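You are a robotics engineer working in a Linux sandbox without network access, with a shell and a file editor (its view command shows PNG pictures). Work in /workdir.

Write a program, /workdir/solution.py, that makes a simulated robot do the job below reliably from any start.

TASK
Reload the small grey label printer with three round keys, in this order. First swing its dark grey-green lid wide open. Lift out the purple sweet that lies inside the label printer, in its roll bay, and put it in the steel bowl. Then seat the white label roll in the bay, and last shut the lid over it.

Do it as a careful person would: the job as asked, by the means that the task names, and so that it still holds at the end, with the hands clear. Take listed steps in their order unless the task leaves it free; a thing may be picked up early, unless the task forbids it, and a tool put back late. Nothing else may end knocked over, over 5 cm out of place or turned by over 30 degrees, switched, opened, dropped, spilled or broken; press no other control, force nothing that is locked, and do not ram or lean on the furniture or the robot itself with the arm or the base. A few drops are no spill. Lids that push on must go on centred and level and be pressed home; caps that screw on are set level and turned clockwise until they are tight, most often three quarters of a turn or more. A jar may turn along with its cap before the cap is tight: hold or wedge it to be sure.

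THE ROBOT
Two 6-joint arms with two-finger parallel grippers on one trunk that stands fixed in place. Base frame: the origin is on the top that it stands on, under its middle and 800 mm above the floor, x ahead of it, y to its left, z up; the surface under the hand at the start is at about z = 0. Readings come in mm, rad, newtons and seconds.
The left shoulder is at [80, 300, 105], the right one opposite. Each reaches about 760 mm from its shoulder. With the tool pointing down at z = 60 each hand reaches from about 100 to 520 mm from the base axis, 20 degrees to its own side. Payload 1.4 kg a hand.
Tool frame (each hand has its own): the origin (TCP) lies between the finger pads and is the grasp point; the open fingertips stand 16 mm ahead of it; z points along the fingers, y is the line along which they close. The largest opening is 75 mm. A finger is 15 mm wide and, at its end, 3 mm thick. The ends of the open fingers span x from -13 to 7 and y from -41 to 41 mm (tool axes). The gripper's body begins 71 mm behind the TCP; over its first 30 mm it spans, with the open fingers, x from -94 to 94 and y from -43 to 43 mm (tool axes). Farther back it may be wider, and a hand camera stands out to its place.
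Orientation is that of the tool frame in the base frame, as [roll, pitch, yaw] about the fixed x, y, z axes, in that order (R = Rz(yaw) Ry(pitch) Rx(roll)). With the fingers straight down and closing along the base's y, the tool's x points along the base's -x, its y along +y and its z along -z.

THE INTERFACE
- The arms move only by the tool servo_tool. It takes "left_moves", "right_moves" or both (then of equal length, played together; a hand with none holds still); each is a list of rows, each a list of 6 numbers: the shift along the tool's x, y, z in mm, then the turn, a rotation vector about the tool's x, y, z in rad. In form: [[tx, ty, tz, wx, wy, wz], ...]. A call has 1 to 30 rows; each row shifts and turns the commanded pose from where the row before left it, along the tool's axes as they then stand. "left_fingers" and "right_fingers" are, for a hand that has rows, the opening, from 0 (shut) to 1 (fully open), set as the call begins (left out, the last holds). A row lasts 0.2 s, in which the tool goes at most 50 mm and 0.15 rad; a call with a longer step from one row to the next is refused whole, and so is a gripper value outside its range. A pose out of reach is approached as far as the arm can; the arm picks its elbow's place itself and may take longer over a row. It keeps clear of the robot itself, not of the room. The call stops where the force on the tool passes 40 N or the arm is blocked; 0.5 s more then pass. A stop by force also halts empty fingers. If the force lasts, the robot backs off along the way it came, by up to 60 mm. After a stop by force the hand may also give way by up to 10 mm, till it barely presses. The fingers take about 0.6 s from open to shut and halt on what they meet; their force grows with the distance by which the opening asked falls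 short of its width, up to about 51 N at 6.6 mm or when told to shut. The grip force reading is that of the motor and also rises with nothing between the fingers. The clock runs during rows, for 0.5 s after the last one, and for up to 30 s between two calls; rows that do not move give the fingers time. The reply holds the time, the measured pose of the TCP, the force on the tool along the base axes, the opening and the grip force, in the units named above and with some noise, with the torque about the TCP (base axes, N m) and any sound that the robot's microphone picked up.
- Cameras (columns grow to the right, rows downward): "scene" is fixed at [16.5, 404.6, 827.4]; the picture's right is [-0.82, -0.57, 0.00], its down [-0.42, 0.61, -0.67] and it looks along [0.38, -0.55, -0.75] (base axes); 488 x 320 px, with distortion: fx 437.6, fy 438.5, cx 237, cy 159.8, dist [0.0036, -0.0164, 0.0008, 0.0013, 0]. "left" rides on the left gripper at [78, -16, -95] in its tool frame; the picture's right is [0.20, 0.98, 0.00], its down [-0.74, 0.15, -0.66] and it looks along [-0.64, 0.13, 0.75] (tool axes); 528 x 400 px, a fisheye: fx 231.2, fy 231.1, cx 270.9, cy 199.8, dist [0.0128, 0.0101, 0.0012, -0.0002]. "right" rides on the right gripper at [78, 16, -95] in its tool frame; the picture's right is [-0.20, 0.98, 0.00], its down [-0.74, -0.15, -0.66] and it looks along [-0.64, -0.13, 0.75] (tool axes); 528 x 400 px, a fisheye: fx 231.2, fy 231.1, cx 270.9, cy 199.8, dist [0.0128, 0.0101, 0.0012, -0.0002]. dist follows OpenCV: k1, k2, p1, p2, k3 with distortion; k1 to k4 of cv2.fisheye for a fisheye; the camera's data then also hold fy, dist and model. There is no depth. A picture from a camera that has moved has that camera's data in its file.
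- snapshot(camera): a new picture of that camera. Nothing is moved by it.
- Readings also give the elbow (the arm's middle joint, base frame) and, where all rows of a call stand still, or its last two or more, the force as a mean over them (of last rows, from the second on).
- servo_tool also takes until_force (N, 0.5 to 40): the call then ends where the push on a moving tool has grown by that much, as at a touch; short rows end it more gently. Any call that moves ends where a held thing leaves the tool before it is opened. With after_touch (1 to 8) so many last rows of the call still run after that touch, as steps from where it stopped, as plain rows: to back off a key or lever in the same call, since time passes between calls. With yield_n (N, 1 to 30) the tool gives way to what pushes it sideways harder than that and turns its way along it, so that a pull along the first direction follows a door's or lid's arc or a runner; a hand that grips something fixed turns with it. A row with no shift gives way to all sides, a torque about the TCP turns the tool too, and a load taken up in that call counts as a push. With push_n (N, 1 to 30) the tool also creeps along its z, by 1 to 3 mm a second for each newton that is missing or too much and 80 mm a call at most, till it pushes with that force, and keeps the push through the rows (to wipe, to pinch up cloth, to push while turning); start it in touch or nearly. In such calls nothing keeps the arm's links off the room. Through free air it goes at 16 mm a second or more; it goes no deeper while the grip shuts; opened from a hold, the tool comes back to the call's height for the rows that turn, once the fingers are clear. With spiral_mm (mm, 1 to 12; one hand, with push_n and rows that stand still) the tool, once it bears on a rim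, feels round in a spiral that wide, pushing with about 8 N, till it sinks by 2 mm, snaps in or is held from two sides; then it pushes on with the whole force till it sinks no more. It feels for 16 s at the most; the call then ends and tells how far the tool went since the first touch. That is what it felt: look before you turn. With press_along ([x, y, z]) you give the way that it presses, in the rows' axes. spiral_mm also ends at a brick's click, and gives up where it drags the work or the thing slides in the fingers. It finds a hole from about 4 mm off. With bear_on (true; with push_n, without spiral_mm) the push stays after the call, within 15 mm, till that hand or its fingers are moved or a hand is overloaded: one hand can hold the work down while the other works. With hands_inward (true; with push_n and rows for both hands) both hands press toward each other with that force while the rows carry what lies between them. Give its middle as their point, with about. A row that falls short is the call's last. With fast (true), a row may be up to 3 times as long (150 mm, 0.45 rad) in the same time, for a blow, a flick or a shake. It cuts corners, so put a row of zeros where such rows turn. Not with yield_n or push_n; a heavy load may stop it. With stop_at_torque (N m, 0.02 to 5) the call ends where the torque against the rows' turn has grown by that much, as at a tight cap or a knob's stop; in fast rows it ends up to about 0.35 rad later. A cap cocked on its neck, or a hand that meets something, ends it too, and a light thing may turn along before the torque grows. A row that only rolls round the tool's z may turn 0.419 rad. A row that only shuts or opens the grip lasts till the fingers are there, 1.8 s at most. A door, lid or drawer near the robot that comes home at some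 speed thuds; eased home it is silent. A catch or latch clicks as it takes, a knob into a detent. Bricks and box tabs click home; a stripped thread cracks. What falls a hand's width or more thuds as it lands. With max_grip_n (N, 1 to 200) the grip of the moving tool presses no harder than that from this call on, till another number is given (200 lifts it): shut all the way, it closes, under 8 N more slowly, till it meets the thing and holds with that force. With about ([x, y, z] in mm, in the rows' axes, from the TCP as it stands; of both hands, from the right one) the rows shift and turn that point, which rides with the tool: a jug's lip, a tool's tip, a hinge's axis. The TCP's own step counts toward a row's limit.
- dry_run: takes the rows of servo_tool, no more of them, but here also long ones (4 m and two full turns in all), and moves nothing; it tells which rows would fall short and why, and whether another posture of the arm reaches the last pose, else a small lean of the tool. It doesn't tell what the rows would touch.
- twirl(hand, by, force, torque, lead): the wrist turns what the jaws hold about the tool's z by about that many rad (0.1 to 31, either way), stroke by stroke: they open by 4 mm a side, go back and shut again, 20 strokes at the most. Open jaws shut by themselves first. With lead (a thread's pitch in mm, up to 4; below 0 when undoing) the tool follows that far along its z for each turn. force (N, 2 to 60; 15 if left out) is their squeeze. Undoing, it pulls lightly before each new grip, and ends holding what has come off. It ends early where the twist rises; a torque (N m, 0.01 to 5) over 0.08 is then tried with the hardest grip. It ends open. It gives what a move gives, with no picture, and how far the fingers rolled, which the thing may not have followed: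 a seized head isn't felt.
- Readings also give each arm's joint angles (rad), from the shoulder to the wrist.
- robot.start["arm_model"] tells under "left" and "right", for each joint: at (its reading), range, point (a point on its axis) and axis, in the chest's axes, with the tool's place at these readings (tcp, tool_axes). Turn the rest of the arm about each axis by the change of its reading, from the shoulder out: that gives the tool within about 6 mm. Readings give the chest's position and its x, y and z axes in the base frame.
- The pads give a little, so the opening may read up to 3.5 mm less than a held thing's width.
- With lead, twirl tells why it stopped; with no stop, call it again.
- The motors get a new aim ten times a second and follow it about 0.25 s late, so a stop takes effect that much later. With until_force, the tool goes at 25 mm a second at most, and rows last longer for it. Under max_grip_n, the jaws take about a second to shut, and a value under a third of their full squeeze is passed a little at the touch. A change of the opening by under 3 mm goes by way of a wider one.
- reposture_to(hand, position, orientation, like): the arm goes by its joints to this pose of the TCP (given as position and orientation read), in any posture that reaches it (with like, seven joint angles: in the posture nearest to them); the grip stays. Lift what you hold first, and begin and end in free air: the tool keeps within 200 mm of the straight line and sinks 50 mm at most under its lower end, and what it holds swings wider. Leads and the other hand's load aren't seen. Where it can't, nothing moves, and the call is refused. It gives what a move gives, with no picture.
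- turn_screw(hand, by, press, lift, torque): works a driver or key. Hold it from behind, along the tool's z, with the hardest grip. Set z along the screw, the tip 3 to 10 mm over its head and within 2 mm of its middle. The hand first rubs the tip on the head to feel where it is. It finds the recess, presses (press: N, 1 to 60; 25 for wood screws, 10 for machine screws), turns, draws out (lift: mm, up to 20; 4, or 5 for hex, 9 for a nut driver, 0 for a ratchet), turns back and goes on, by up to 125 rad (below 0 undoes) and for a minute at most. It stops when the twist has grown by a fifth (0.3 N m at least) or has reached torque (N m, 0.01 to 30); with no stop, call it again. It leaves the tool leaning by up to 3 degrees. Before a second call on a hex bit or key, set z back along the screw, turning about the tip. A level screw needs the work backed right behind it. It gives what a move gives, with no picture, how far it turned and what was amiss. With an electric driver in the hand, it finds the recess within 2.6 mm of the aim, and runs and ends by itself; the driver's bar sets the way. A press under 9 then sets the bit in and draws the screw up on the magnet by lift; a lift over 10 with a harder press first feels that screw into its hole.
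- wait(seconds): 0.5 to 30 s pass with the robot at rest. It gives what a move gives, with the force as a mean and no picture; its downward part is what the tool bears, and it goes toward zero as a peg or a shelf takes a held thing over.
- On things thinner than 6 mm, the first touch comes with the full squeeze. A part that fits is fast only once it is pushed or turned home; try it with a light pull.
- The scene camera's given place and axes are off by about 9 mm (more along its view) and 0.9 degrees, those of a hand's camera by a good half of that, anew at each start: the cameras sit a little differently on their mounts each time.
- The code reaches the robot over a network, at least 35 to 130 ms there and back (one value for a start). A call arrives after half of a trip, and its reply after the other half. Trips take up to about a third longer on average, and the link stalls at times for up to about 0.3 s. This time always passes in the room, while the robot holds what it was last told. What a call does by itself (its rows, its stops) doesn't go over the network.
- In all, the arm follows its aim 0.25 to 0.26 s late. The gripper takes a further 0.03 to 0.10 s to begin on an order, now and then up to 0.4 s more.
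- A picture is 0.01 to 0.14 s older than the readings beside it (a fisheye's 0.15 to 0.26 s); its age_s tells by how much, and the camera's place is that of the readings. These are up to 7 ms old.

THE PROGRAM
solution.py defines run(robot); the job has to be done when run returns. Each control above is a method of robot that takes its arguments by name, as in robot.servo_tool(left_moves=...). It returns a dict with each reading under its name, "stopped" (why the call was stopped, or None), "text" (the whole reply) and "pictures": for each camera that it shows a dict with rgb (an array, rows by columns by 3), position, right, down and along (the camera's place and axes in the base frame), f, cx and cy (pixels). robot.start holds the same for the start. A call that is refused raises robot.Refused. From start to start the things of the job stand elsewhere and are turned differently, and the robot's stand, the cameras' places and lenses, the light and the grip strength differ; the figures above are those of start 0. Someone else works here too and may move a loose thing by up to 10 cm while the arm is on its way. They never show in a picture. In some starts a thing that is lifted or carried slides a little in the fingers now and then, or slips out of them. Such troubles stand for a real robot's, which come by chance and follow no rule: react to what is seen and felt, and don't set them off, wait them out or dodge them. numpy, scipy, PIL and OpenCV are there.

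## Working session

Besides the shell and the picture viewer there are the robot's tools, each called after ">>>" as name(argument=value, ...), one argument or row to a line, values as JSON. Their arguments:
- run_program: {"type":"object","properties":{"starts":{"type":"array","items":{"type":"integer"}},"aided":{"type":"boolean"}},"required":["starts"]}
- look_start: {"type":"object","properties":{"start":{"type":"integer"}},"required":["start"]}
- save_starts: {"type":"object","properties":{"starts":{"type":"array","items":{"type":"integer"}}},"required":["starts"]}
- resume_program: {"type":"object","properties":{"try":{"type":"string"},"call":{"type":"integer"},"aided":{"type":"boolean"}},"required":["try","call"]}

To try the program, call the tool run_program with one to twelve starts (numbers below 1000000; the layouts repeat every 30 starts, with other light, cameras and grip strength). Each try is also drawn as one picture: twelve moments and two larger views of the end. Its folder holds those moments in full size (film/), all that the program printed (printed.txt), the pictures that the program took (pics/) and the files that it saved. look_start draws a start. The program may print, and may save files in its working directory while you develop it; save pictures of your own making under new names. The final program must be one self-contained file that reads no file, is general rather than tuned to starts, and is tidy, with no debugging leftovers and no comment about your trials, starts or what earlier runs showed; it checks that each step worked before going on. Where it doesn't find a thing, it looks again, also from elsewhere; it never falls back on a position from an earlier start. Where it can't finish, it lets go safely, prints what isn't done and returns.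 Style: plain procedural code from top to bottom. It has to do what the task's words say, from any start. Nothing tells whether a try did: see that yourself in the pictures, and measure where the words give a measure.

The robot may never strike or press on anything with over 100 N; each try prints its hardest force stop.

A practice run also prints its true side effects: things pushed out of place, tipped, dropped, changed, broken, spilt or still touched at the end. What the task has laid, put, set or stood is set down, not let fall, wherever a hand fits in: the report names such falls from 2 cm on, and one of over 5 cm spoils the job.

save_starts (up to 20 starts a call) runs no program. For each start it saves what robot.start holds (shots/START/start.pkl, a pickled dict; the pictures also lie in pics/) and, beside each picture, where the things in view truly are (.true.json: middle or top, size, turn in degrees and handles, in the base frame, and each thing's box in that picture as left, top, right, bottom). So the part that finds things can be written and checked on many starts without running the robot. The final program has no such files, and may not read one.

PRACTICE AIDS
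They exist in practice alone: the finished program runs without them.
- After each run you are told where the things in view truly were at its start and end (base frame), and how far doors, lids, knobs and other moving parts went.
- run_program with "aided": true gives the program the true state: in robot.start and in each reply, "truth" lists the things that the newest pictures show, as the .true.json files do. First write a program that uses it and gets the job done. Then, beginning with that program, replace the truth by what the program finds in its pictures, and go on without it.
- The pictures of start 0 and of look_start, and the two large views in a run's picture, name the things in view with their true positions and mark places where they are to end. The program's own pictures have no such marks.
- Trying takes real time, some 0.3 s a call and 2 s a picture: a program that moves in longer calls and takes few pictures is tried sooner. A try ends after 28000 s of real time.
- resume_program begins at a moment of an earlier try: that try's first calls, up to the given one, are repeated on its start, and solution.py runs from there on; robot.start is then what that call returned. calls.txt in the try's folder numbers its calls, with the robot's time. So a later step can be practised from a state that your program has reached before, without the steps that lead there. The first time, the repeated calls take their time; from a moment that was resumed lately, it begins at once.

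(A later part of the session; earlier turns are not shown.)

```bash
cd /workdir && cat src/e_job.py
```

```text
# ---------------------------------------------------------------- looking about

def sweep_points(hand, distances, turns, height):
    foot = state.arms[hand].points[0] * (1, 1, 0)
    return [foot + rotation(Z_AXIS, -SIDE[hand] * turn) @ (distance, 0, height)
            for distance in distances for turn in turns]


def look_at_printer(hand, turn=0, lean=0, lids=None):
    if not face(hand, apply(printer_frame(), (0, 10, 88)), 115, turn, lean):
        return None
    view = take_view(hand)
    return view if see_printer(view, lids) else None


def find_printer():
    for hand in HANDS:
        for point in sweep_points(hand, (370, 480), (50, 25, 75, 0), 88):
            if face(hand, point, 130):
                view = take_view(hand)
                calibrate_mount(view)
                if see_printer(view):
                    return hand
        park(hand)
    raise Stuck("the printer wasn't found")


def calibrate(hand):
    """Look at the printer from several sides, so that this arm's errors become known."""
    good = 0
    for turn, lean in ((0, 0), (-35, -20), (35, 20), (-15, 10), (15, -10), (0, 0)):
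        if good < 3 and face(hand, apply(printer_frame(), (0, 10, 88)), 115, turn, lean):
            view = take_view(hand)
            calibrate_mount(view)
            good += see_printer(view)
    if good < 2:
        raise Stuck(f"the {hand} hand's camera doesn't make out the printer")


def use(hand):
    """Get the other hand out of the way."""
    if state.busy not in (None, hand):
        park(state.busy)
    state.busy = hand


def search(find, looks):
    """Look from one place after the other; returns the hand that saw the thing, and the thing."""
    for hand, point, distance, turn in looks:
        use(hand)
        if face(hand, point, distance, turn):
            thing = find(take_view(hand))
            if thing is not None:
                return hand, thing
    return None, None


# ---------------------------------------------------------------- the lid

def fin_pose(side, tilt, angle, standoff=0):
    """The tool's pose for pinching the lid's fin from one side, with the lid at this angle."""
    turn = pointing(90 + 90 * side, tilt)
    corner = np.array([side * (standoff - 10), FIN_Y, LID_TOP + 2 + standoff / 5])
    return printer_frame() @ lid_frame(angle) @ pose(corner - turn @ (7.4, 0, TIP), turn)


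def fin_entry(side, tilt, angle):
    """Where the hand waits beside the fin; by an open lid, far enough out to pass its edge."""
    return fin_pose(side, tilt + angle / 12, angle, 55 + angle / 4)


def plan_swing(opening):
    """The hand, side and tilt with which the arm can follow the lid's arc, and the arc's end."""
    plans = []
    for hand, side, tilt in product(HANDS, (1, -1), range(55, 82, 2)):
        for end in range(LID_WIDE, 88, -3) if opening else [0]:
            arc = [fin_pose(side, tilt, angle) for angle in np.linspace(state.lid, end, 5)]
            margin = reach_margin(hand, [fin_entry(side, tilt, state.lid), *arc, fin_entry(side, tilt, end)])
            if margin > 0.025:
                plans.append((end + 100 * min(margin, 0.08) - tilt / 5, hand, side, tilt, end))
                break
    return max(plans)[1:] if plans else None


def check_lid(hand):
    """Find the printer and its lid's angle anew; from beside its fin a shut lid shows only its edge."""
    lids = [state.lid, 0] if state.lid > 5 else [0]
    doubt_printer(2, 1)
    return state.lid > 45 and see_printer(take_view(hand), lids) or look_at_printer(hand, lids=lids) is not None


def reach_fin(opening):
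    """Bring a hand beside the fin, and return the plan for the swing."""
    for _ in range(5):
        plan = plan_swing(opening)
        if plan is None:
            raise Stuck("the lid's arc is out of reach")
        hand, side, tilt, _ = plan
        use(hand)
        set_fingers(hand, 30)
        entry = fin_entry(side, tilt, state.lid)
        if state.lid > 45:
            travel(hand, entry)
        if check_lid(hand) and np.abs(gap(fin_entry(side, tilt, state.lid), entry)).max() < 10:
            if np.abs(gap(tool_now(hand), entry)).max() < 10 or travel(hand, entry):
                return plan
    raise Stuck("the lid's fin can't be reached")


def swing_lid(opening):
    hand, side, tilt, end = reach_fin(opening)
    start = state.lid
    near, grip = fin_pose(side, tilt, start, 25), fin_pose(side, tilt, start)
    if slide(hand, [fin_entry(side, tilt, start), near]) and settle(hand, near) and slide(hand, [grip], 8):
        settle(hand, grip, 1.5, 1, 4)
        set_fingers(hand, 0, 30)
        if 2.5 < width(hand) < 9:
            eased = (1 - np.cos(np.linspace(0, np.pi, 28)[1:])) / 2
            arcs = [start + (max(end, 9) - start) * eased] + ([] if opening else [np.linspace(9, 0.5, 24)])
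            for arc in arcs:
                slide(hand, [fin_pose(side, tilt, angle) for angle in arc], turn=8)
            held = inverse(printer_frame()) @ tool_now(hand)
            state.lid = max(0, -heading(held[1:3, 1] * -side))
        set_fingers(hand, 30)
    slide(hand, [fin_pose(side, tilt, state.lid, 25), fin_entry(side, tilt, state.lid)])
    if not check_lid(hand) and look_at_printer(hand, 20, lids=[0, LID_WIDE]) is None:
        raise Stuck("the lid can't be made out")


def open_lid():
    for _ in range(4):
        if state.lid < 88:
            swing_lid(True)
    if state.lid < 88:
        raise Stuck("the lid doesn't stay open")


def shut_lid():
    for _ in range(4):
        if state.lid > 2:
            swing_lid(False)
    if state.lid > 2:
        raise Stuck("the lid doesn't shut")


# ---------------------------------------------------------------- picking up

def sweet_grasps(hand, sweet):
    """Ways to pinch the sweet across its width, each with a cost; the fingertips keep off the ribs."""
    grasps = []
    tips = [(x, side * (SWEET_OPENING / 2 + 3), z) for x, z in ((-13, 8), (-7, TIP), (0, TIP), (7.5, TIP))
            for side in (-1, 1)]
    for flip, skew, ahead, tilt, lean in product((0, 180), range(-15, 16, 5), (0, 2, 4), range(5, 45, 5), (0, -8, 8)):
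        yaw = sweet.yaw + flip + skew
        if abs(wrapped(yaw - bearing(hand, sweet.middle))) < 110:
            tip = sweet.middle + rotation(Z_AXIS, yaw)[:, 0] * ahead
            tip[2] = max(2, tip[2] - 6.5) + 7 * np.sin(np.radians(tilt))
            grasp = backed(pose(tip, pointing(yaw, tilt, lean)), TIP)
            to_ribs = min(box_room(apply(inverse(printer_frame()) @ grasp, tips), *rib) for rib in RIBS)
            cost = abs(skew) / 5 + ahead / 5 + abs(lean) / 3 + abs(tilt - 22) / 10 + 3 * max(0, 4 - to_ribs)
            grasps.append((cost, grasp))
    return grasps


def roll_grasps(hand, roll):
    """Ways to grip the roll across its axis. What stands beyond it, outside the space between the arms,
    isn't known, so it costs to reach low into that."""
    grasps, points = [], hand_points(hand, 60)
    for flip, tilt, lean in product((0, 180), range(-10, 40, 5), range(-30, 31, 10)):
        if abs(wrapped(roll.yaw + flip - bearing(hand, roll.middle))) < 115:
            grasp = backed(pose(roll.middle, pointing(roll.yaw + flip, tilt, lean)), 6.5)
            body = apply(grasp, points)
            beyond = np.minimum(SIDE[hand] * (body[:, 1] - roll.middle[1]) - 45, 125 - body[:, 2]).max()
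            grasps.append((abs(tilt - 15) / 5 + max(0, 5 - tilt) + abs(lean) / 6 + max(0, beyond) / 2, grasp))
    return grasps


def go_to_best(hand, choices, opening, plenty):
    """Of (cost, way) pairs, travel to the first pose of the way with the most room that can be followed."""
    ranked = []
    for cost, way in choices:
        space = hand_room(hand, [way[0], nudge(way[-1], gap(way[0], way[-1]) / 3), way[-1]], opening)
        if space > 1:
            ranked.append((cost - min(space, plenty), len(ranked), way))
    tried = 0
    for _, _, way in sorted(ranked):
        if tried < 25 and reach_margin(hand, way) > 0.04:
            tried += 1
            inward = pose(rotation(Z_AXIS, bearing(hand, way[-1][:3, 3])) @ (-7, 0, -3)) @ way[-1]
            if travel(hand, way[0], [*way[1:], inward], 25 if len(state.load[hand]) else 40):
                return way
    return None


def pick_up(hand, thing, find, grasps, size, opening, force):
    """Grip a thing and lift it. Returns its pose in the tool's frame, or None."""
    set_fingers(hand, opening)
    for _ in range(4):
        choices = [(cost, [backed(grasp, 70), grasp]) for cost, grasp in grasps(hand, thing)]
        way = go_to_best(hand, choices, opening, 12)
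        if way is None:
            return None
        view = take_view(hand)
        if on_printer(thing.middle):
            doubt_printer(1, 0.5)
            see_printer(view)
        before, thing = thing, find(view)
        if thing is None:
            return None
        thing.yaw = before.yaw + wrapped(thing.yaw - before.yaw, 180)
        if np.linalg.norm(thing.middle - before.middle) < 8 and abs(thing.yaw - before.yaw) < 6:
            break
    else:
        return None
    grasp = thing_frame(thing) @ inverse(thing_frame(before)) @ way[-1]
    near = backed(grasp, 28)
    if slide(hand, [backed(grasp, 70), near]) and settle(hand, near) and slide(hand, [grasp], 8):
        settle(hand, grasp, 1.2, 1, 4)
        set_fingers(hand, 0, force)
        if size - 8 < width(hand) < size + 6:
            held = inverse(tool_now(hand)) @ thing_frame(thing)
            held[1, 3] = 0
            state.origin[hand] = grasp
            state.load[hand] = apply(held, list(product((-30, 0, 30), (-size / 2, size / 2), (-size / 2, size / 2))))
            slide(hand, [backed(grasp, 5, 12), backed(grasp, 60, 15)], 10)
            if holds(hand, size):
                return held
    let_go(hand, opening)
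    slide(hand, [backed(grasp, 70)])
    return None


def holds(hand, size):
    return width(hand) > size - 8


def let_go(hand, opening):
    set_fingers(hand, opening)
    state.load[hand], state.origin[hand] = np.zeros((0, 3)), None


def on_printer(point):
    x, y, _ = apply(inverse(printer_frame()), point)
    return abs(x) < 62 and abs(y) < 112


# ---------------------------------------------------------------- the sweet

def locate_bowl():
    looks = [(hand, point, 190, 0) for hand in HANDS for point in sweep_points(hand, (450,), (15, 40, -15), 40)]
    if state.bowl is not None:
        looks = [(state.bowl_hand, state.bowl + (0, 0, 40), 190, turn) for turn in (0, 25)] + looks
    hand, bowl = search(find_bowl, looks)
    if bowl is None:
        raise Stuck("the bowl wasn't found")
    state.bowl = bowl
    state.bowl_hand = min(HANDS, key=lambda hand: np.linalg.norm(bowl - state.arms[hand].points[0]))


def locate_sweet(hand, lost_at):
    bay = apply(printer_frame(), (0, BAY_MIDDLE, 50))
    front = wrapped(state.estimate[32] + 90 - bearing(hand, bay))
    looks = [(hand, bay, 115, np.clip(front + turn, -60, 60)) for turn in (0, 30)]
    around = [(hand, point, 170, 0) for point in sweep_points(hand, (350, 220, 450), (30, 55, 5, 80), 0)]
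    under = [(hand, lost_at * (1, 1, 0), 170, 0)] if lost_at is not None else []
    looks = looks[:1] + under + looks[1:] + [(hand, state.bowl + (0, 0, 10), 140, 0)] + around
    return search(find_sweet, looks)[1]


def in_bowl(sweet):
    return np.linalg.norm((sweet.middle - state.bowl)[:2]) < BOWL_RADIUS - 25


def bowl_ways(hand, held):
    choices = []
    upright = rotation(Z_AXIS, -heading(-held[0, :3])) @ held[:3, :3].T
    for turn, tilt in product((0, -20, 20, -40, 40), (0, 5, -5, 10, 15, 20, 25)):
        axes = rotation(Z_AXIS, bearing(hand, state.bowl) + turn) @ rotation(Y_AXIS, -tilt) @ upright
        place = pose(state.bowl + (0, 0, BOWL_FLOOR + SWEET_HEIGHT / 2 + 1.5 + abs(tilt) / 3) - axes @ held[:3, 3], axes)
        choices.append((abs(turn) / 20 + abs(tilt) / 4, [backed(place, 40, 60), place]))
    return choices


def put_in_bowl(hand, held):
    for _ in range(4):
        way = go_to_best(hand, bowl_ways(hand, held), SWEET_WIDTH, 15)
        if not holds(hand, SWEET_WIDTH):
            return False
        before, bowl = state.bowl, find_bowl(take_view(hand))
        if bowl is None:
            locate_bowl()
            continue
        state.bowl = bowl
        if way is not None and np.linalg.norm(bowl - before) < 15:
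            above, place = (pose(bowl - before) @ tool for tool in way)
            near = backed(place, 0, 15)
            if slide(hand, [above, near]) and settle(hand, near, 1.5) and slide(hand, [place], 5):
                let_go(hand, 40)
                slide(hand, [near, above])
                return True
            slide(hand, [above])
    if holds(hand, SWEET_WIDTH):
        raise Stuck("the bowl can't be reached")
    return False


def move_sweet():
    hand, lost_at = state.bowl_hand, None
    sweet = locate_sweet(hand, lost_at)
    for _ in range(6):
        if sweet is None:
            raise Stuck("the sweet wasn't found")
        if in_bowl(sweet):
            return
        held = pick_up(hand, sweet, find_sweet, sweet_grasps, SWEET_WIDTH, SWEET_OPENING, 18)
        placed = held is not None and put_in_bowl(hand, held)
        sweet = find_sweet(take_view(hand)) if placed else None
        if sweet is None:
            lost_at = tool_now(hand)[:3, 3] if held is not None else lost_at
            let_go(hand, FULL_OPENING)
            sweet = locate_sweet(hand, lost_at)
    if sweet is None or not in_bowl(sweet):
        raise Stuck("the sweet can't be carried")


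# ---------------------------------------------------------------- the roll

def locate_roll(hints):
    looks = [(hand, point * (1, 1, 0), 150, 0) for hand, point in hints]
    for distances, hand in product(((230,), (370,)), sorted(HANDS, key=lambda hand: hand == state.bowl_hand)):
        looks += [(hand, point, 165, 0) for point in sweep_points(hand, distances, (35, 75, -5), 0)]
    return search(find_roll, looks)


def in_bay(roll):
    x, y, z = apply(inverse(printer_frame()), roll.middle)
    return (abs(x) < 25 and abs(y - BAY_MIDDLE) < 9 and abs(z - BAY_FLOOR - ROLL_RADIUS) < 6
            and abs(wrapped(roll.yaw - state.estimate[32], 180)) < 12)


def bay_ways(held):
    """Ways to lower the roll, level and across the printer, between the bay's ribs."""
    choices = []
    level = np.degrees(np.arctan(held[2, 0] / -held[0, 0]))
    for yaw, extra, swing, lean in product((0, 180), (0, 4, 8, 12, 16, 20), (0, 10, 20), (0, -8, 8)):
        way = []
        for rise, tilt in ((70, extra + swing), (35, extra + swing / 2), (0.5 + extra / 2, extra)):
            axes = pointing(yaw, level + tilt, lean)
            middle = np.array([0, BAY_MIDDLE, BAY_FLOOR + ROLL_RADIUS + rise])
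            way.append(printer_frame() @ pose(middle - axes @ held[:3, 3], axes))
        choices.append((extra + swing / 5 + abs(lean) / 4, way))
    return choices


def put_in_bay(hand, held):
    for _ in range(4):
        way = go_to_best(hand, bay_ways(held), 54, 12)
        if not holds(hand, 2 * ROLL_RADIUS):
            return False
        view, before, was_held = take_view(hand), printer_frame(), held
        doubt_printer(1, 0.5)
        if not see_printer(view):
            look_at_printer(hand)
            continue
        held = roll_in_hand(view, held)
        moved = np.r_[gap(printer_frame(), before), gap(held, was_held)]
        if way is not None and np.abs(moved).max() < 4:
            above, lower, seat = (printer_frame() @ inverse(before) @ tool for tool in way)
            if slide(hand, [above, lower], 10) and settle(hand, lower) and slide(hand, [seat], 6):
                let_go(hand, 54)
                state.seated = True
                slide(hand, [lower, above])
                return True
            slide(hand, [lower, above])
    if holds(hand, 2 * ROLL_RADIUS):
        raise Stuck("the bay can't be reached")
    return False


def seat_roll():
    hand, roll = locate_roll([])
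    for _ in range(6):
        if roll is None:
            raise Stuck("the roll wasn't found")
        if in_bay(roll):
            return
        hints = [(hand, roll.middle)]
        held = pick_up(hand, roll, find_roll, roll_grasps, 2 * ROLL_RADIUS, 62, 25)
        placed = held is not None and put_in_bay(hand, held)
        roll = find_roll(take_view(hand)) if placed else None
        if roll is None:
            hints = [(hand, tool_now(hand)[:3, 3])] * (held is not None) + hints
            let_go(hand, FULL_OPENING)
            hand, roll = locate_roll(hints)
    if roll is None or not in_bay(roll):
        raise Stuck("the roll can't be seated")


# ---------------------------------------------------------------- the job

def begin(robot):
    state.robot, state.reply = robot, robot.start
    state.arms = {hand: arm_model(robot.start, hand) for hand in HANDS}
    state.estimate, state.doubt = np.zeros(33), np.diag(np.array(ARM_DOUBT * 2 + [0] * 3) ** 2)
    state.command = {hand: read_tool(hand) for hand in HANDS}
    state.lead = {hand: np.zeros(6) for hand in HANDS}
    state.load = {hand: np.zeros((0, 3)) for hand in HANDS}
    state.origin = {hand: None for hand in HANDS}
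    state.lid = state.bowl = state.bowl_hand = state.busy = None
    state.seated = False


def survey():
    for hand in HANDS:
        park(hand)
    state.busy = find_printer()
    calibrate(state.busy)
    others = [hand for hand in HANDS if hand != state.busy]
    locate_bowl()
    use(others[0])
    calibrate(others[0])


def clear_hands():
    """Set down whatever is still held where it was taken, and draw both hands away."""
    for hand in HANDS:
        origin = state.origin[hand]
        if origin is not None and width(hand) > 5 and travel(hand, backed(origin, 60, 15)):
            slide(hand, [backed(origin, 5, 12), origin], 8)
            let_go(hand, width(hand) + 12)
            slide(hand, [backed(origin, 70)])
        park(hand)


def run(robot):
    begin(robot)
    steps = [("find the printer and the bowl", survey), ("open the lid", open_lid),
             ("put the sweet in the bowl", move_sweet), ("seat the roll", seat_roll), ("shut the lid", shut_lid)]
    try:
        while steps:
            steps[0][1]()
            steps.pop(0)
        print("Done: the sweet is in the bowl, the roll is seated and the lid is shut.")
    except (Stuck, robot.Refused) as reason:
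        print(f"Stopped: {reason}. Not done: {'; '.join(name for name, _ in steps)}.")
    clear_hands()
```

```bash
cd /workdir && cat src/c_printer.py
```

```text
# ---------------------------------------------------------------- pictures

def pixels(view, points):
    """Where points of the camera's frame fall in the fisheye picture."""
    across = np.hypot(points[..., 0], points[..., 1]) + 1e-9
    angle = np.arctan2(across, points[..., 2])
    bent = angle * (1 + angle ** 2 * np.polyval(view.dist[::-1], angle ** 2))
    return points[..., :2] * (bent / across)[..., None] * view.focal + view.centre


def project(view, points, camera=None):
    return pixels(view, apply(inverse(view.camera if camera is None else camera), points))


def rays(view, places):
    """The directions, in the base frame, in which these pixels look."""
    flat = (np.asarray(places, float) - view.centre) / view.focal
    bent = angle = np.linalg.norm(flat, axis=-1, keepdims=True)
    for _ in range(8):
        angle = bent / (1 + angle ** 2 * np.polyval(view.dist[::-1], angle ** 2))
    return np.concatenate([unit(flat) * np.sin(angle), np.cos(angle)], -1) @ view.camera[:3, :3].T


def at_height(view, places, height):
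    """Where the rays of these pixels come down to a height; those that don't, end far away."""
    directions, origin = rays(view, places), view.camera[:3, 3]
    return origin + directions * (origin[2] - height) / np.maximum(-directions[..., 2:], 0.01)


def sample(image, places, order=1):
    return map_coordinates(image, [places[..., 1], places[..., 0]], order=order)


def free_pixels(view, load):
    """The part of the picture that the lens's edge, the hand's own fingers and its load leave free."""
    mask = np.zeros(view.grey.shape, np.uint8)
    cv2.circle(mask, view.centre.astype(int).tolist(), 258, 1, -1)
    mask[:3] = mask[310:] = 0
    corners = ((8, 19, 5), (-14, 19, 5), (-8, -48, 33), (-70, -66, 33), (-15, -66, 33))
    finger = np.array([(x, y + view.opening / 2, z) for x, z, thickness in corners for y in (-1, thickness)])
    for points in (finger, finger * (1, -1, 1), load):
        if len(points):
            cv2.fillConvexPoly(mask, cv2.convexHull(project(view, points, view.mount).astype(np.int32)), 0)
    return cv2.erode(mask, np.ones((7, 7), np.uint8))


def locate(view):
    """Give a picture its camera's pose by the calibration as it now stands."""
    view.mount = true_mount(view.hand, state.estimate)
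    view.camera = true_tool(view.hand, view.joints) @ view.mount
    view.free = free_pixels(view, view.held)
    return view


def make_view(hand, picture):
    grey = cv2.GaussianBlur(picture["rgb"].astype(np.float32).mean(2), (0, 0), 0.7)
    return locate(SimpleNamespace(
        hand=hand, joints=read_joints(hand), opening=width(hand), held=state.load[hand], rgb=picture["rgb"],
        grey=grey / np.percentile(grey, 75), dist=np.array(picture["dist"]),
        focal=np.array([picture["f"], picture["fy"]]), centre=np.array([picture["cx"], picture["cy"]])))


def take_view(hand):
    return make_view(hand, state.robot.snapshot(camera=hand)["pictures"][hand])


def gradients(view, blur):
    smooth = cv2.GaussianBlur(view.grey, (0, 0), blur)
    return np.dstack([cv2.Sobel(smooth, -1, 1, 0), cv2.Sobel(smooth, -1, 0, 1)]) / 8


def across_edges(gradient, places, normals):
    columns = places[..., 0].round().astype(int).clip(0, gradient.shape[1] - 1)
    rows = places[..., 1].round().astype(int).clip(0, gradient.shape[0] - 1)
    return (gradient[rows, columns] * normals).sum(-1)


def edge_normals(view, points, tangents, camera):
    places = project(view, points, camera)
    along = unit(project(view, points + tangents * 0.01, camera) - places)
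    return places, along[..., ::-1] * (1, -1)


def find_edges(view, places, normals, reach, least=0.035):
    """Along each normal, the nearest clear step from dark to light, and whether there is one."""
    offsets = np.arange(-reach - 1, reach + 1.01, 0.5)
    profile = sample(view.grey, places[:, None] + normals[:, None] * offsets[:, None])
    rise, offsets = profile[:, 2:] - profile[:, :-2], offsets[1:-1]
    peaks = (rise[:, 1:-1] >= rise[:, :-2]) & (rise[:, 1:-1] >= rise[:, 2:])
    best = (np.minimum(rise[:, 1:-1], 0.12) * peaks * (1 - 0.5 * (offsets[1:-1] / reach) ** 2)).argmax(1)
    each = np.arange(len(places))
    before, top, after = (rise[each, best + k] for k in range(3))
    found = offsets[best + 1] + 0.25 * np.clip((before - after) / np.minimum(before - 2 * top + after, -1e-6), -2, 2)
    return places + normals * found[:, None], (top > least) & peaks[each, best]


def fit_edges(misses, found, reach, prior, size):
    """Robust least squares on the edges' misses in pixels: the change, the misses left, the information."""
    change = np.zeros(size)
    for _ in range(3):
        value, jacobian = slopes(lambda c: np.r_[misses(c), prior(c)], change)
        weights = np.ones(len(value))
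        weights[:len(found)] = found / (1 + (value[:len(found)] * 4 / reach) ** 2)
        information = jacobian.T @ (jacobian * weights[:, None])
        change = change - np.linalg.solve(information, jacobian.T @ (weights * value))
    return change, misses(change), information


# ---------------------------------------------------------------- the hand's own fingers

def calibrate_mount(view):
    """Find how the camera sits on its mount from the outline of the fingers."""
    outline = np.array([[-6.7, 0, 14], [-33, 0, -21], [7.4, 1.9, 14], [6.9, 5.6, -5], [7.5, 11.5, -25]])
    points, tangents = [], []
    for side in (-1, 1):
        corners = (outline + (0, view.opening / 2, 0)) * (1, side, 1)
        for first, last, count, sense in ((0, 1, 12, -1), (2, 3, 6, 1), (3, 4, 6, 1)):
            points += list(np.linspace(corners[first], corners[last], count))
            tangents += [(corners[last] - corners[first]) * sense * side] * count
    points, nominal = np.array(points), MOUNT[view.hand]
    normals = edge_normals(view, points, np.array(tangents), nominal)[1]
    shifts = np.array(list(product(range(-14, 15), range(-14, 15), range(-14, 15, 2)))) @ nominal[:3, :3].T
    votes = across_edges(gradients(view, 1.5), project(view, points - shifts[:, None], nominal), normals)
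    shift = shifts[np.clip(votes, -0.02, 0.06).sum(1).argmax()]
    for reach in (4, 3, 2):
        edges, found = find_edges(view, project(view, points - shift, nominal), normals, reach)
        change, left, _ = fit_edges(lambda c: ((project(view, points - shift - c, nominal) - edges) * normals).sum(1),
                                    found, reach + 1, lambda c: (shift + c) / 7, 3)
        shift = shift + change
    if np.mean(found & (np.abs(left) < 1.2)) > 0.75:
        seen = apply(inverse(nominal), -shift)
        absorb(lambda estimate: inverse(true_mount(view.hand, estimate))[:3, 3] - seen, np.eye(3), 25)
    locate(view)


# ---------------------------------------------------------------- finding the printer

def drawn_boxes(lid):
    """The printer as it looks; a tone of NaN hides edges that the boxes don't model well."""
    extra = [((-69, -73.7, -1), (69, 118, 5), np.nan), ((-44.2, -70.7, 40.1), (44.2, -65.7, 52.1), np.nan)]
    if lid < 5:
        extra += [((-51.2, -6.4, 42.1), (51.2, 106.3, 87), 0), ((-60.8, -6.4, 42.1), (-51.2, -1.8, 89), np.nan),
                  ((51.2, -6.4, 42.1), (60.8, -1.8, 89), np.nan)]
    else:
        extra += [((-45, 18, 42.1), (45, 82, 85 if state.seated else 60), np.nan),
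                  ((-56, 105, 86), (56, 120, 97), np.nan)]
    return printer_boxes(lid, extra)


def cast(boxes, origin, directions):
    """The distance to the first box that each ray meets, and that box's tone."""
    nearest, tones = np.full(len(directions), np.inf), np.ones(len(directions))
    for low, high, tone, frame in boxes:
        start, along = apply(inverse(frame), origin), directions @ frame[:3, :3] + 1e-12
        near = np.minimum((low - start) / along, (high - start) / along).max(1)
        far = np.maximum((low - start) / along, (high - start) / along).min(1)
        hit = (near < far) & (near > 0) & (near < nearest)
        nearest[hit], tones[hit] = near[hit], tone
    return nearest, tones


def printer_outline():
    """Points along the shut printer's edges, their tangents, and which lie on the lid or round a key."""
    points, tangents, kinds = [], [], []
    for box, axis in product(CASE + [LID], range(3)):
        low, high = box[0][axis] + 4, box[1][axis] - 4
        choices = [np.linspace(low, high, max(0, int((high - low) / 4))) if k == axis else (box[0][k], box[1][k])
                   for k in range(3)]
        for point in product(*choices):
            points.append(point)
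            tangents.append(np.eye(3)[axis])
            kinds.append("lid" if box is LID else "case")
    rings = [((x, -43.2, 90.25), 11.3, 16) for x in (-38.1, 0, 38.1)] + [((-55.6, -57.1, 88.2), 2.6, 4)]
    for middle, radius, count in rings:
        for turn in (rotation(Z_AXIS, 360 * k / count) for k in range(count)):
            points.append(middle + radius * turn[:, 0])
            tangents.append(turn[:, 1])
            kinds.append("ring")
    return np.array(points), np.array(tangents), np.array(kinds) == "lid", np.array(kinds) == "ring"


OUTLINE = printer_outline()


def visible_edges(view, camera, lid, mask):
    """The printer's edges between dark and light that the camera sees, with normals toward the light."""
    points, tangents, on_lid, on_ring = (part.copy() for part in OUTLINE)
    points[on_lid] = apply(lid_frame(lid), points[on_lid])
    tangents[on_lid] = tangents[on_lid] @ lid_frame(lid)[:3, :3].T
    boxes, origin = drawn_boxes(lid), camera[:3, 3]
    sights = unit(points - origin)
    sideways = unit(np.cross(sights, tangents))
    seen = cast(boxes, origin, sights)[0] > np.linalg.norm(points - origin, axis=1) - 1.5
    tones = [cast(boxes, origin, points + k * sideways - origin)[1] for k in (-3, -0.4, 0.4, 3)]
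    sense = np.where((tones[0] == tones[1]) & (tones[2] == tones[3]), tones[2] - tones[1], 0)
    sense[on_ring] = sights[on_ring, 2] < -0.3
    places, normals = edge_normals(view, points, tangents, camera)
    sense *= np.sign(((project(view, points + 0.1 * sideways, camera) - places) * normals).sum(1))
    keep = seen & (np.abs(sense) == 1) & (sample(mask, places, 0) > 0)
    return points[keep], places[keep], normals[keep] * sense[keep, None], on_lid[keep]


def swivel_onto_printer(view, camera, lid):
    """Turn the camera's pose until the printer's edges roughly fall on the picture's."""
    points, _, normals, _ = visible_edges(view, camera, lid, np.ones_like(view.free))
    gradient = gradients(view, 1.6) * view.free[..., None]
    angles = np.arange(-10, 10.1, 0.625)
    turns = Rotation.from_rotvec(list(product(angles, angles, (-4.5, -1.5, 1.5, 4.5))), degrees=True).as_matrix()
    votes = across_edges(gradient, pixels(view, apply(inverse(camera), points[::2]) @ turns), normals[::2])
    return camera @ pose(turn=turns[np.clip(votes, -0.02, 0.04).sum(1).argmax()])


def fit_printer(view, camera, lid):
    """Fit the camera's pose in the printer's frame, and the lid's angle, to the picture's edges."""
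    expected, expected_lid = camera, lid
    for reach in (10, 8, 6, 4, 3, 2.5):
        points, places, normals, on_lid = visible_edges(view, camera, lid, view.free)
        if len(points) < 30:
            return None
        edges, found = find_edges(view, places, normals, reach)

        def misses(change):
            moved = np.where(on_lid[:, None], apply(lid_frame(change[6]), points), points)
            return ((project(view, moved, nudge(camera, change)) - edges) * normals).sum(1)

        def prior(change):
            return np.r_[gap(nudge(camera, change), expected) / np.repeat([10, 4], 3),
                         (lid + change[6] - expected_lid) / (8 if expected_lid > 5 else 0.5)]

        change, left, information = fit_edges(misses, found, reach, prior, 7)
        camera, lid = nudge(camera, change), lid + change[6]
    good = found & (np.abs(left) < 1.2)
    return SimpleNamespace(camera=camera, lid=lid, share=good.mean(), count=good.sum(), lid_count=good[on_lid].sum(),
                           lid_share=(good[on_lid].sum() + 5) / (on_lid.sum() + 5), noise=np.linalg.inv(information))


def printer_guesses(view):
    """Places where a dark lid or bay lies next to a light panel with three keys, best first."""
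    cell, height = 4.0, 90
    grid = np.stack(np.meshgrid(np.arange(-130, 131), np.arange(-130, 131)), -1) * cell + view.camera[:2, 3]
    places = project(view, np.dstack([grid, np.full(grid.shape[:2], height)]))
    plan = np.where(sample(view.free, places, 0), sample(view.grey, places).clip(0, 1), 0.75).astype(np.float32)
    scores, guesses = [], []
    for yaw in range(0, 360, 8):
        x, y = np.moveaxis((grid[94:167, 94:167] - grid[130, 130]) @ rotation(Z_AXIS, yaw)[:2, :2], -1, 0)
        lid = (abs(x) < 59) & (y > -4) & (y < 109)
        keys = np.hypot(np.minimum(abs(x), abs(abs(x) - 38)), y + 43) < 11
        panel = (abs(x) < 59) & (y > -64) & (y < -8) & ~keys
        around = (abs(x) < 70) & (y > -66) & (y < 119) & ~lid & ~keys
        pattern = around / around.sum() - lid / lid.sum() + 0.7 * (panel / panel.sum() - keys / keys.sum())
        _, score, _, (column, row) = cv2.minMaxLoc(cv2.filter2D(plan, -1, pattern.astype(np.float32)))
        scores.append(score)
        guesses.append((*grid[row, column], yaw))
    peaks = np.flatnonzero((scores >= np.roll(scores, 1)) & (scores >= np.roll(scores, -1)))
    return [guesses[k] for k in sorted(peaks, key=lambda k: -scores[k])[:5]]


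def trust_printer(view, fit):
    """Take a good fit into the calibration; a printer that has moved is placed anew."""
    if fit.share < 0.7 or fit.count < 70 or fit.lid_share < 0.55:
        return False

    def miss(estimate):
        camera = true_tool(view.hand, view.joints, estimate) @ true_mount(view.hand, estimate)
        return gap(inverse(printer_frame(estimate)) @ camera, fit.camera)

    noise = fit.noise[:6, :6] + np.diag([0.6] * 3 + [0.2] * 3) ** 2
    if not absorb(miss, noise, 40):
        doubt = state.doubt.copy()
        doubt_printer(40, 15)
        if fit.share < 0.8 or not absorb(miss, noise, 40):
            state.doubt = doubt
            return False
    state.lid, view.fit = fit.lid, fit
    locate(view)
    return True


def see_printer(view, lids=None):
    """Find the printer in a picture: where it was last, else anywhere; with the lid at one of these angles."""
    lids = lids or [state.lid or 0]

    def fits(swivel):
        camera = inverse(printer_frame()) @ view.camera
        tries = [fit_printer(view, swivel_onto_printer(view, camera, lid) if swivel else camera, lid) for lid in lids]
        return any(trust_printer(view, fit) for fit in sorted(filter(None, tries), key=lambda f: -f.share * f.count))

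    if state.lid is not None and (fits(False) or fits(True)):
        return True
    before = state.estimate.copy(), state.doubt.copy()
    for guess in printer_guesses(view):
        state.estimate[30:] = guess
        doubt_printer(100, 30)
        if fits(True):
            return True
        state.estimate, state.doubt = before[0].copy(), before[1].copy()
    return False
```

```bash
cd /workdir && cat src/d_things.py && cat ev.py ed.py lg.sh && ls runs
```

```text
# ---------------------------------------------------------------- finding the roll and the bowl by their outlines

def open_depths(view):
    """For each pixel, how far the camera sees before the printer is in the way; 0 where the pixel isn't free."""
    camera = inverse(printer_frame()) @ view.camera
    places = np.stack(np.meshgrid(*(np.arange(0, size, 2) + 0.5 for size in view.grey.shape[::-1])), -1)
    sights = rays(view, places).reshape(-1, 3) @ printer_frame()[:3, :3]
    depths = cast(printer_boxes(state.lid)[1:], camera[:3, 3], sights)[0].reshape(places.shape[:2])
    return np.minimum(depths, 1e4).repeat(2, 0).repeat(2, 1) * view.free


def shrunk(image, by):
    return cv2.erode(image, cv2.getStructuringElement(cv2.MORPH_ELLIPSE, (2 * by + 1,) * 2))


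def light_depths(view):
    """The same without the edges of the printer and of dark things, which would mislead."""
    return shrunk(open_depths(view), 5) * shrunk(np.uint8(view.grey > 0.4), 3)


def at_pixels(image, places):
    columns = places[..., 0].round().astype(int).clip(0, image.shape[1] - 1)
    rows = places[..., 1].round().astype(int).clip(0, image.shape[0] - 1)
    return image[rows, columns]


def edge_maps(view, spread, usable):
    """For twelve directions of the normal: how clearly a sharp edge, however faint, runs near each pixel."""
    fine = gradients(view, 0.7)
    sharp = np.linalg.norm(fine, axis=2) - np.linalg.norm(gradients(view, 2.5), axis=2)
    grain = np.median(np.abs(sharp[view.free > 0]))
    clear = np.clip((sharp - grain) / (0.003 + 2 * grain), 0, 1) * usable
    angle = np.arctan2(fine[..., 1], fine[..., 0])
    maps = [-shrunk(-(clear * np.cos(angle - k * np.pi / 12) ** 10).astype(np.float32), spread) for k in range(12)]
    return np.dstack([cv2.GaussianBlur(each, (0, 0), 0.8) - cv2.GaussianBlur(each, (0, 0), 14) for each in maps])


def outline_scores(view, maps, depths, points, tangents, weights):
    """How well each of many outlines lies on the picture's edges; the less of it shows, the less it counts."""
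    places, normals = edge_normals(view, points, tangents, view.camera)
    seen = weights * (at_pixels(depths, places) > np.linalg.norm(points - view.camera[:3, 3], axis=-1))
    direction = (np.arctan2(normals[..., 1], normals[..., 0]) * 12 / np.pi).round().astype(int) % 12
    votes = np.take_along_axis(at_pixels(maps, places), direction[..., None], -1)[..., 0]
    return 2 * (votes * seen).sum(1) / (seen + 0.6).sum(1)


def best_match(view, depths, outline, guesses, steps, plausible=None):
    """Refine the best of many guesses, which lie steps apart. Returns the best one's score and values."""
    best = 0, None
    if not len(guesses):
        return best
    wide, narrow, guesses = edge_maps(view, 3, depths > 0), edge_maps(view, 0, depths > 0), np.array(guesses, float)
    scores = np.concatenate([outline_scores(view, wide, depths, *outline(part, 1))
                             for part in np.array_split(guesses, len(guesses) // 1000 + 1)])
    offsets = np.array(list(product(*(np.linspace(-step, step, 7) if step else [0] for step in steps))))
    for _ in range(8):
        guess = guesses[scores.argmax()]
        scores[(np.abs(guesses - guess) <= 1.5 * np.array(steps)).all(1)] = -1
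        for scale in (1, 0.5, 0.2):
            fine = outline_scores(view, narrow, depths, *outline(guess + offsets * scale, 2))
            guess = guess + offsets[fine.argmax()] * scale
        if fine.max() > best[0] and (plausible is None or plausible(guess)):
            best = fine.max(), guess
    return best


def places_in_view(view, height, step, reach):
    """A grid of places at one height that the camera sees, out to some distance from it."""
    span = np.arange(-reach, reach, step)
    grid = np.stack(np.meshgrid(span, span, [0]), -1).reshape(-1, 3) + (*view.camera[:2, 3], height)
    near = np.linalg.norm(grid - view.camera[:3, 3], axis=1) < reach
    return grid[near & (sample(view.free, project(view, grid), 0) > 0)]


def roll_outline(view, middles, axes, density):
    """The rims and sides of rolls as the camera sees them: points, tangents and weights."""
    middles, axes = middles[:, None], axes[:, None]
    sight = view.camera[:3, 3] - middles
    along = (sight * axes).sum(-1, keepdims=True)
    radial = sight - along * axes
    limit = np.arccos(np.minimum(1, ROLL_RADIUS / np.linalg.norm(radial, axis=-1, keepdims=True)))
    toward = unit(radial)
    across = np.cross(axes, toward)
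    slant = np.sin(limit) * (unit(sight) * toward).sum(-1, keepdims=True)
    around = np.linspace(-np.pi, np.pi, 14 * density, endpoint=False)[:, None]
    stations = np.linspace(-0.43, 0.43, 6 * density)[:, None] * ROLL_LENGTH
    points, tangents, weights = [], [], []
    for side in (-1, 1):
        points.append(middles + axes * side * ROLL_LENGTH / 2
                      + ROLL_RADIUS * (toward * np.cos(around) + across * np.sin(around)))
        tangents.append(across * np.cos(around) - toward * np.sin(around))
        weights.append((np.abs(around) < limit) | (along * side > ROLL_LENGTH / 2 + 10))
        points.append(middles + axes * stations + ROLL_RADIUS * (toward * np.cos(limit) + side * across * np.sin(limit)))
        tangents.append(axes + 0 * stations)
        weights.append(np.clip(2 * slant - 0.3, 0, 1) + 0 * stations)
    points, tangents, weights = (np.concatenate(part, 1) for part in (points, tangents, weights))
    return points, tangents, weights[..., 0] * np.clip((points[..., 2] - middles[..., 2] + ROLL_RADIUS) / 14, 0.2, 1)


def thing_frame(thing):
    return pose(thing.middle, rotation(Z_AXIS, thing.yaw))


def roll_back(middle, yaw, angles):
    """Points on the upper side of a lying roll, at these angles from its ridge."""
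    local = [(s, ROLL_RADIUS * np.sin(angle), ROLL_RADIUS * np.cos(angle))
             for s in np.linspace(-26, 26, 27) for angle in np.radians(angles)]
    return apply(pose(middle, rotation(Z_AXIS, yaw)), local)


def find_roll(view):
    """The roll, lying in the bay or on the table."""
    def outline(values, density):
        yaws = np.radians(values[:, 3])
        return roll_outline(view, values[:, :3], np.c_[np.cos(yaws), np.sin(yaws), 0 * yaws], density)

    def white(values):
        points = roll_back(values[:3], values[3], (-20, 0, 20))
        places = project(view, points)
        seen = at_pixels(depths, places) > np.linalg.norm(points - view.camera[:3, 3], axis=1)
        return seen.mean() > 0.3 and np.percentile(sample(view.grey, places[seen]), 60) > 0.7

    depths = open_depths(view)
    in_printer = [(*apply(printer_frame(), (x, BAY_MIDDLE + y, BAY_FLOOR + ROLL_RADIUS + 1)), yaw)
                  for x, y, yaw in product(range(-25, 26, 5), range(-35, 36, 5), range(0, 180, 12))]
    score, values = best_match(view, depths, outline, in_printer if state.lid > 45 else [], (5, 5, 0, 12), white)
    if score < 0.45:
        places = places_in_view(view, ROLL_RADIUS, 5, 320)
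        x, y, _ = apply(inverse(printer_frame()), places).T
        on_table = [(*place, yaw) for place in places[(abs(x) > 78) | (y < -85) | (y > 128)] for yaw in range(0, 180, 12)]
        score, values = best_match(view, light_depths(view), outline, on_table, (5, 5, 0, 12), white)
    return SimpleNamespace(middle=values[:3], yaw=values[3], score=score) if score > 0.2 else None


def roll_in_hand(view, held):
    """The roll's pose in the tool's frame: it may have slid or pivoted between the fingers."""
    tool = true_tool(view.hand, view.joints)

    def outline(values, density):
        pitch = np.radians(values[:, 3])
        axes = np.c_[np.cos(pitch), 0 * pitch, np.sin(pitch)] @ tool[:3, :3].T
        return roll_outline(view, apply(tool, values[:, :3]), axes, density)

    guesses = list(product(range(-24, 25, 3), [0], range(-9, 25, 3), range(-60, 61, 6)))
    score, values = best_match(view, free_pixels(view, []) * 1e4, outline, guesses, (3, 1, 3, 6))
    view.score = score
    return pose(values[:3] * (1, 0, 1), rotation(Y_AXIS, -values[3])) if score > 0.3 else held


def cord_over(view, roll):
    """Where a dark cord runs that lies over the roll, in the roll's frame; None if none does."""
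    dark = (view.grey < 0.45) & (shrunk(open_depths(view), 5) > 1000)
    if at_pixels(dark, project(view, roll_back(roll.middle, roll.yaw, (-30, -15, 0, 15, 30)))).sum() < 2:
        return None
    points = at_height(view, np.argwhere(dark)[:, ::-1], 2 * ROLL_RADIUS + 4)
    return apply(inverse(thing_frame(roll)), points)[:, :2]


def find_bowl(view):
    """The place where the bowl stands, from the two circles of its rim."""
    def outline(middles, density):
        angles = np.linspace(0, 2 * np.pi, 30 * density, endpoint=False)
        radial = np.c_[np.cos(angles), np.sin(angles), 0 * angles]
        points = middles[:, None] + np.vstack([radial * BOWL_RADIUS, radial * BOWL_MOUTH])
        return points, np.tile(np.cross(Z_AXIS, radial), (2, 1)), np.ones(points.shape[:2])

    places = np.vstack([places_in_view(view, BOWL_HEIGHT + rise, 5, 480) for rise in (-3, 3)])
    x, y, _ = apply(inverse(printer_frame()), places).T
    places = places[((abs(x) > 140) | (abs(y) > 180)) & (unit(view.camera[:3, 3] - places)[:, 2] > 0.3)]
    score, middle = best_match(view, light_depths(view), outline, places, (5, 5, 3))
    view.score = score
    return middle - (0, 0, BOWL_HEIGHT) if score > 0.0 else None


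# ---------------------------------------------------------------- finding the sweet by its colour

def purple_patches(view):
    """The outlines of the picture's purple patches."""
    rgb = cv2.GaussianBlur(view.rgb.astype(np.float32), (0, 0), 0.8)
    red, green, blue = np.moveaxis(rgb / np.median(rgb[view.grey > 0.8], 0), -1, 0)
    purple = ((blue - green) / (blue + green + 0.1) > 0.1) & (red > green) & (view.free > 0)
    purple = cv2.morphologyEx(np.uint8(purple), cv2.MORPH_CLOSE, np.ones((5, 5), np.uint8))
    contours = cv2.findContours(purple, cv2.RETR_EXTERNAL, cv2.CHAIN_APPROX_NONE)[0]
    return [cv2.convexHull(contour)[:, 0] for contour in contours if len(contour) > 15]


def resting_height(view, pixel):
    """The height of a sweet seen at this pixel: on the printer's top, in its bay, in the bowl or on the table."""
    x, y, _ = apply(inverse(printer_frame()), at_height(view, pixel, 94))
    if abs(x) < 60 and -66 < y < -6:
        return 94
    x, y, _ = apply(inverse(printer_frame()), at_height(view, pixel, 49))
    if abs(x) < 55 and (-6 < y < 106 or -112 < y < -66):
        return 49 if y > -6 else 43
    to_rim, to_floor = (np.linalg.norm((at_height(view, pixel, z) - state.bowl)[:2]) for z in (BOWL_HEIGHT, 10))
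    if to_rim < BOWL_RADIUS:
        return 10 if to_floor < 60 else 25
    return SWEET_HEIGHT / 2 if to_floor > 60 else None


def find_sweet(view):
    """The purple patch that is most nearly of the sweet's size."""
    sweet, least = None, 1
    for patch in purple_patches(view):
        height = resting_height(view, patch.mean(0))
        if height is not None:
            middle, sides, angle = cv2.minAreaRect(np.float32(at_height(view, patch, height)[:, :2]))
            misfit = max(abs(max(sides) - SWEET_LENGTH) / 18, abs(min(sides) - SWEET_WIDTH) / 10)
            if misfit < least and np.linalg.norm(middle - view.camera[:2, 3]) < 350:
                least = misfit
                sweet = SimpleNamespace(middle=np.array([*middle, height]), yaw=angle + 90 * (sides[1] > sides[0]),sides=np.array(sides))
    return sweet


exec(open('lib.py').read())
def mine(v,p):
    t=v.T['label printer'];return apply(printer_frame()@inverse(pose([*t['centre'][:2],0],rotation(Z_AXIS,t['yaw']))),p)
def views(pats):
    for run in sorted(sum([glob.glob('runs/%s*'%p) for p in pats],[])):
        if not os.path.exists(run+'/views.pkl'):continue
        V=load(run);T={}
        for v in V:
            for t in v.truth:T[t['name']]=t
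            v.T=dict(T)
        for v in V:
            if v.st.lid is None:continue
            restore(v);v.name=run[5:].replace('_start','/')+':%d'%v.n
            if not hasattr(v,'fit'):locate(v)
            yield v
def drawroll(v,mid,axis,im=None,col=(0,255,0),s=3):
    im=big(v,s) if im is None else im
    P,_,w=roll_outline(v,np.array([mid],float),np.array([axis],float),2);dots(im,project(v,P[0][w[0]>0]),col,s);return im
def ax(yaw):return rotation(Z_AXIS,yaw)[:,0]
def cut(im,p,s=3,w=150,h=130):return cv2.getRectSubPix(im,(w*s,h*s),(float(p[0]*s),float(p[1]*s)))
def sub(f,a,b,n=1):
    s=open('/workdir/src/'+f).read();assert a in s,(f,a);open('/workdir/src/'+f,'w').write(s.replace(a,b) if n==0 else s.replace(a,b,n))
def between(f,a,b,new):
    s=open('/workdir/src/'+f).read();i=s.index(a);j=s.index(b,i) if b else len(s);open('/workdir/src/'+f,'w').write(s[:i]+new+s[j:])
#!/bin/bash
# lg.sh RUN [grep pattern]
f=$(ls -d /workdir/runs/$1* | tail -1)/log.txt
sed 's/ z\[[^]]*\]//g; s/  */ /g' $f | grep -v "^settle.*True" | grep -E "${2:-.}" | cut -c1-${3:-170}
003_start0
004_start0
005_start0
006_start0
007_start0
007_start1
007_start16
007_start2
008_start0
009_start0
010_start0
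011_start11
011_start16
011_start20
011_start6
012_start34
012_start38
012_start44
012_start49
012_start53
012_start59
```

```bash
cd /workdir && cat lib.py
```

```text
import pickle,time,sys,glob,os
for f in ['a_geom','b_motion','c_printer','d_things','e_job']:
    if os.path.exists(f'src/{f}.py'):exec(open(f'src/{f}.py').read())
np.set_printoptions(precision=1,suppress=True,linewidth=170)
def load(run):
    if not os.path.isdir(run):run=sorted(glob.glob('runs/%s*'%run))[-1]
    state.arms,state.estimate,V=pickle.load(open(run+'/views.pkl','rb'));out=[]
    state.lid=state.bowl=None;state.seated=False
    for v in V:
        v=SimpleNamespace(**v);g=cv2.GaussianBlur(v.rgb.astype(np.float32).mean(2),(0,0),0.7);v.grey=g/np.percentile(g,75);v.held=getattr(v,'held',[]);v.free=free_pixels(v,v.held);v.run=run;out.append(v)
    return out
def restore(v):
    for k,x in vars(v.st).items():setattr(state,k,x.copy() if hasattr(x,'copy') else x)
def arm_pts(h,q):
    F=links(h,q);return np.array([apply(f,p) for f,p in zip(F,state.arms[h].points)])
def tri(obs):
    A=np.zeros((3,3));b=np.zeros(3)
    for v,uv in obs:
        d=rays(v,uv);M=np.eye(3)-np.outer(d,d);A+=M;b+=M@v.camera[:3,3]
    return np.linalg.solve(A,b)
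def big(v,s=2):return cv2.resize(((v.rgb[:310,:,::-1]/255.)**.7*255).astype(np.uint8),None,fx=s,fy=s,interpolation=cv2.INTER_CUBIC)
def dots(im,P,col,s=2,r=1):
    for p in P:cv2.circle(im,(int((p[0]+.5)*s),int((p[1]+.5)*s)),r,col,-1)
def drawfit(v,fit,s=2):
    im=big(v,s);pts,pl,N,_=visible_edges(v,fit.camera,fit.lid,v.free);m,ok=find_edges(v,pl,N,2.5);g=ok&(np.abs(((m-pl)*N).sum(1))<1.2)
    dots(im,pl[g],(0,255,0),s);dots(im,pl[~g],(0,0,255),s,2);return im
def save(ims,nc=2):
    while len(ims)%nc:ims.append(ims[0]*0)
    cv2.imwrite('m.png',np.vstack([np.hstack(ims[i:i+nc]) for i in range(0,len(ims),nc)]))
```

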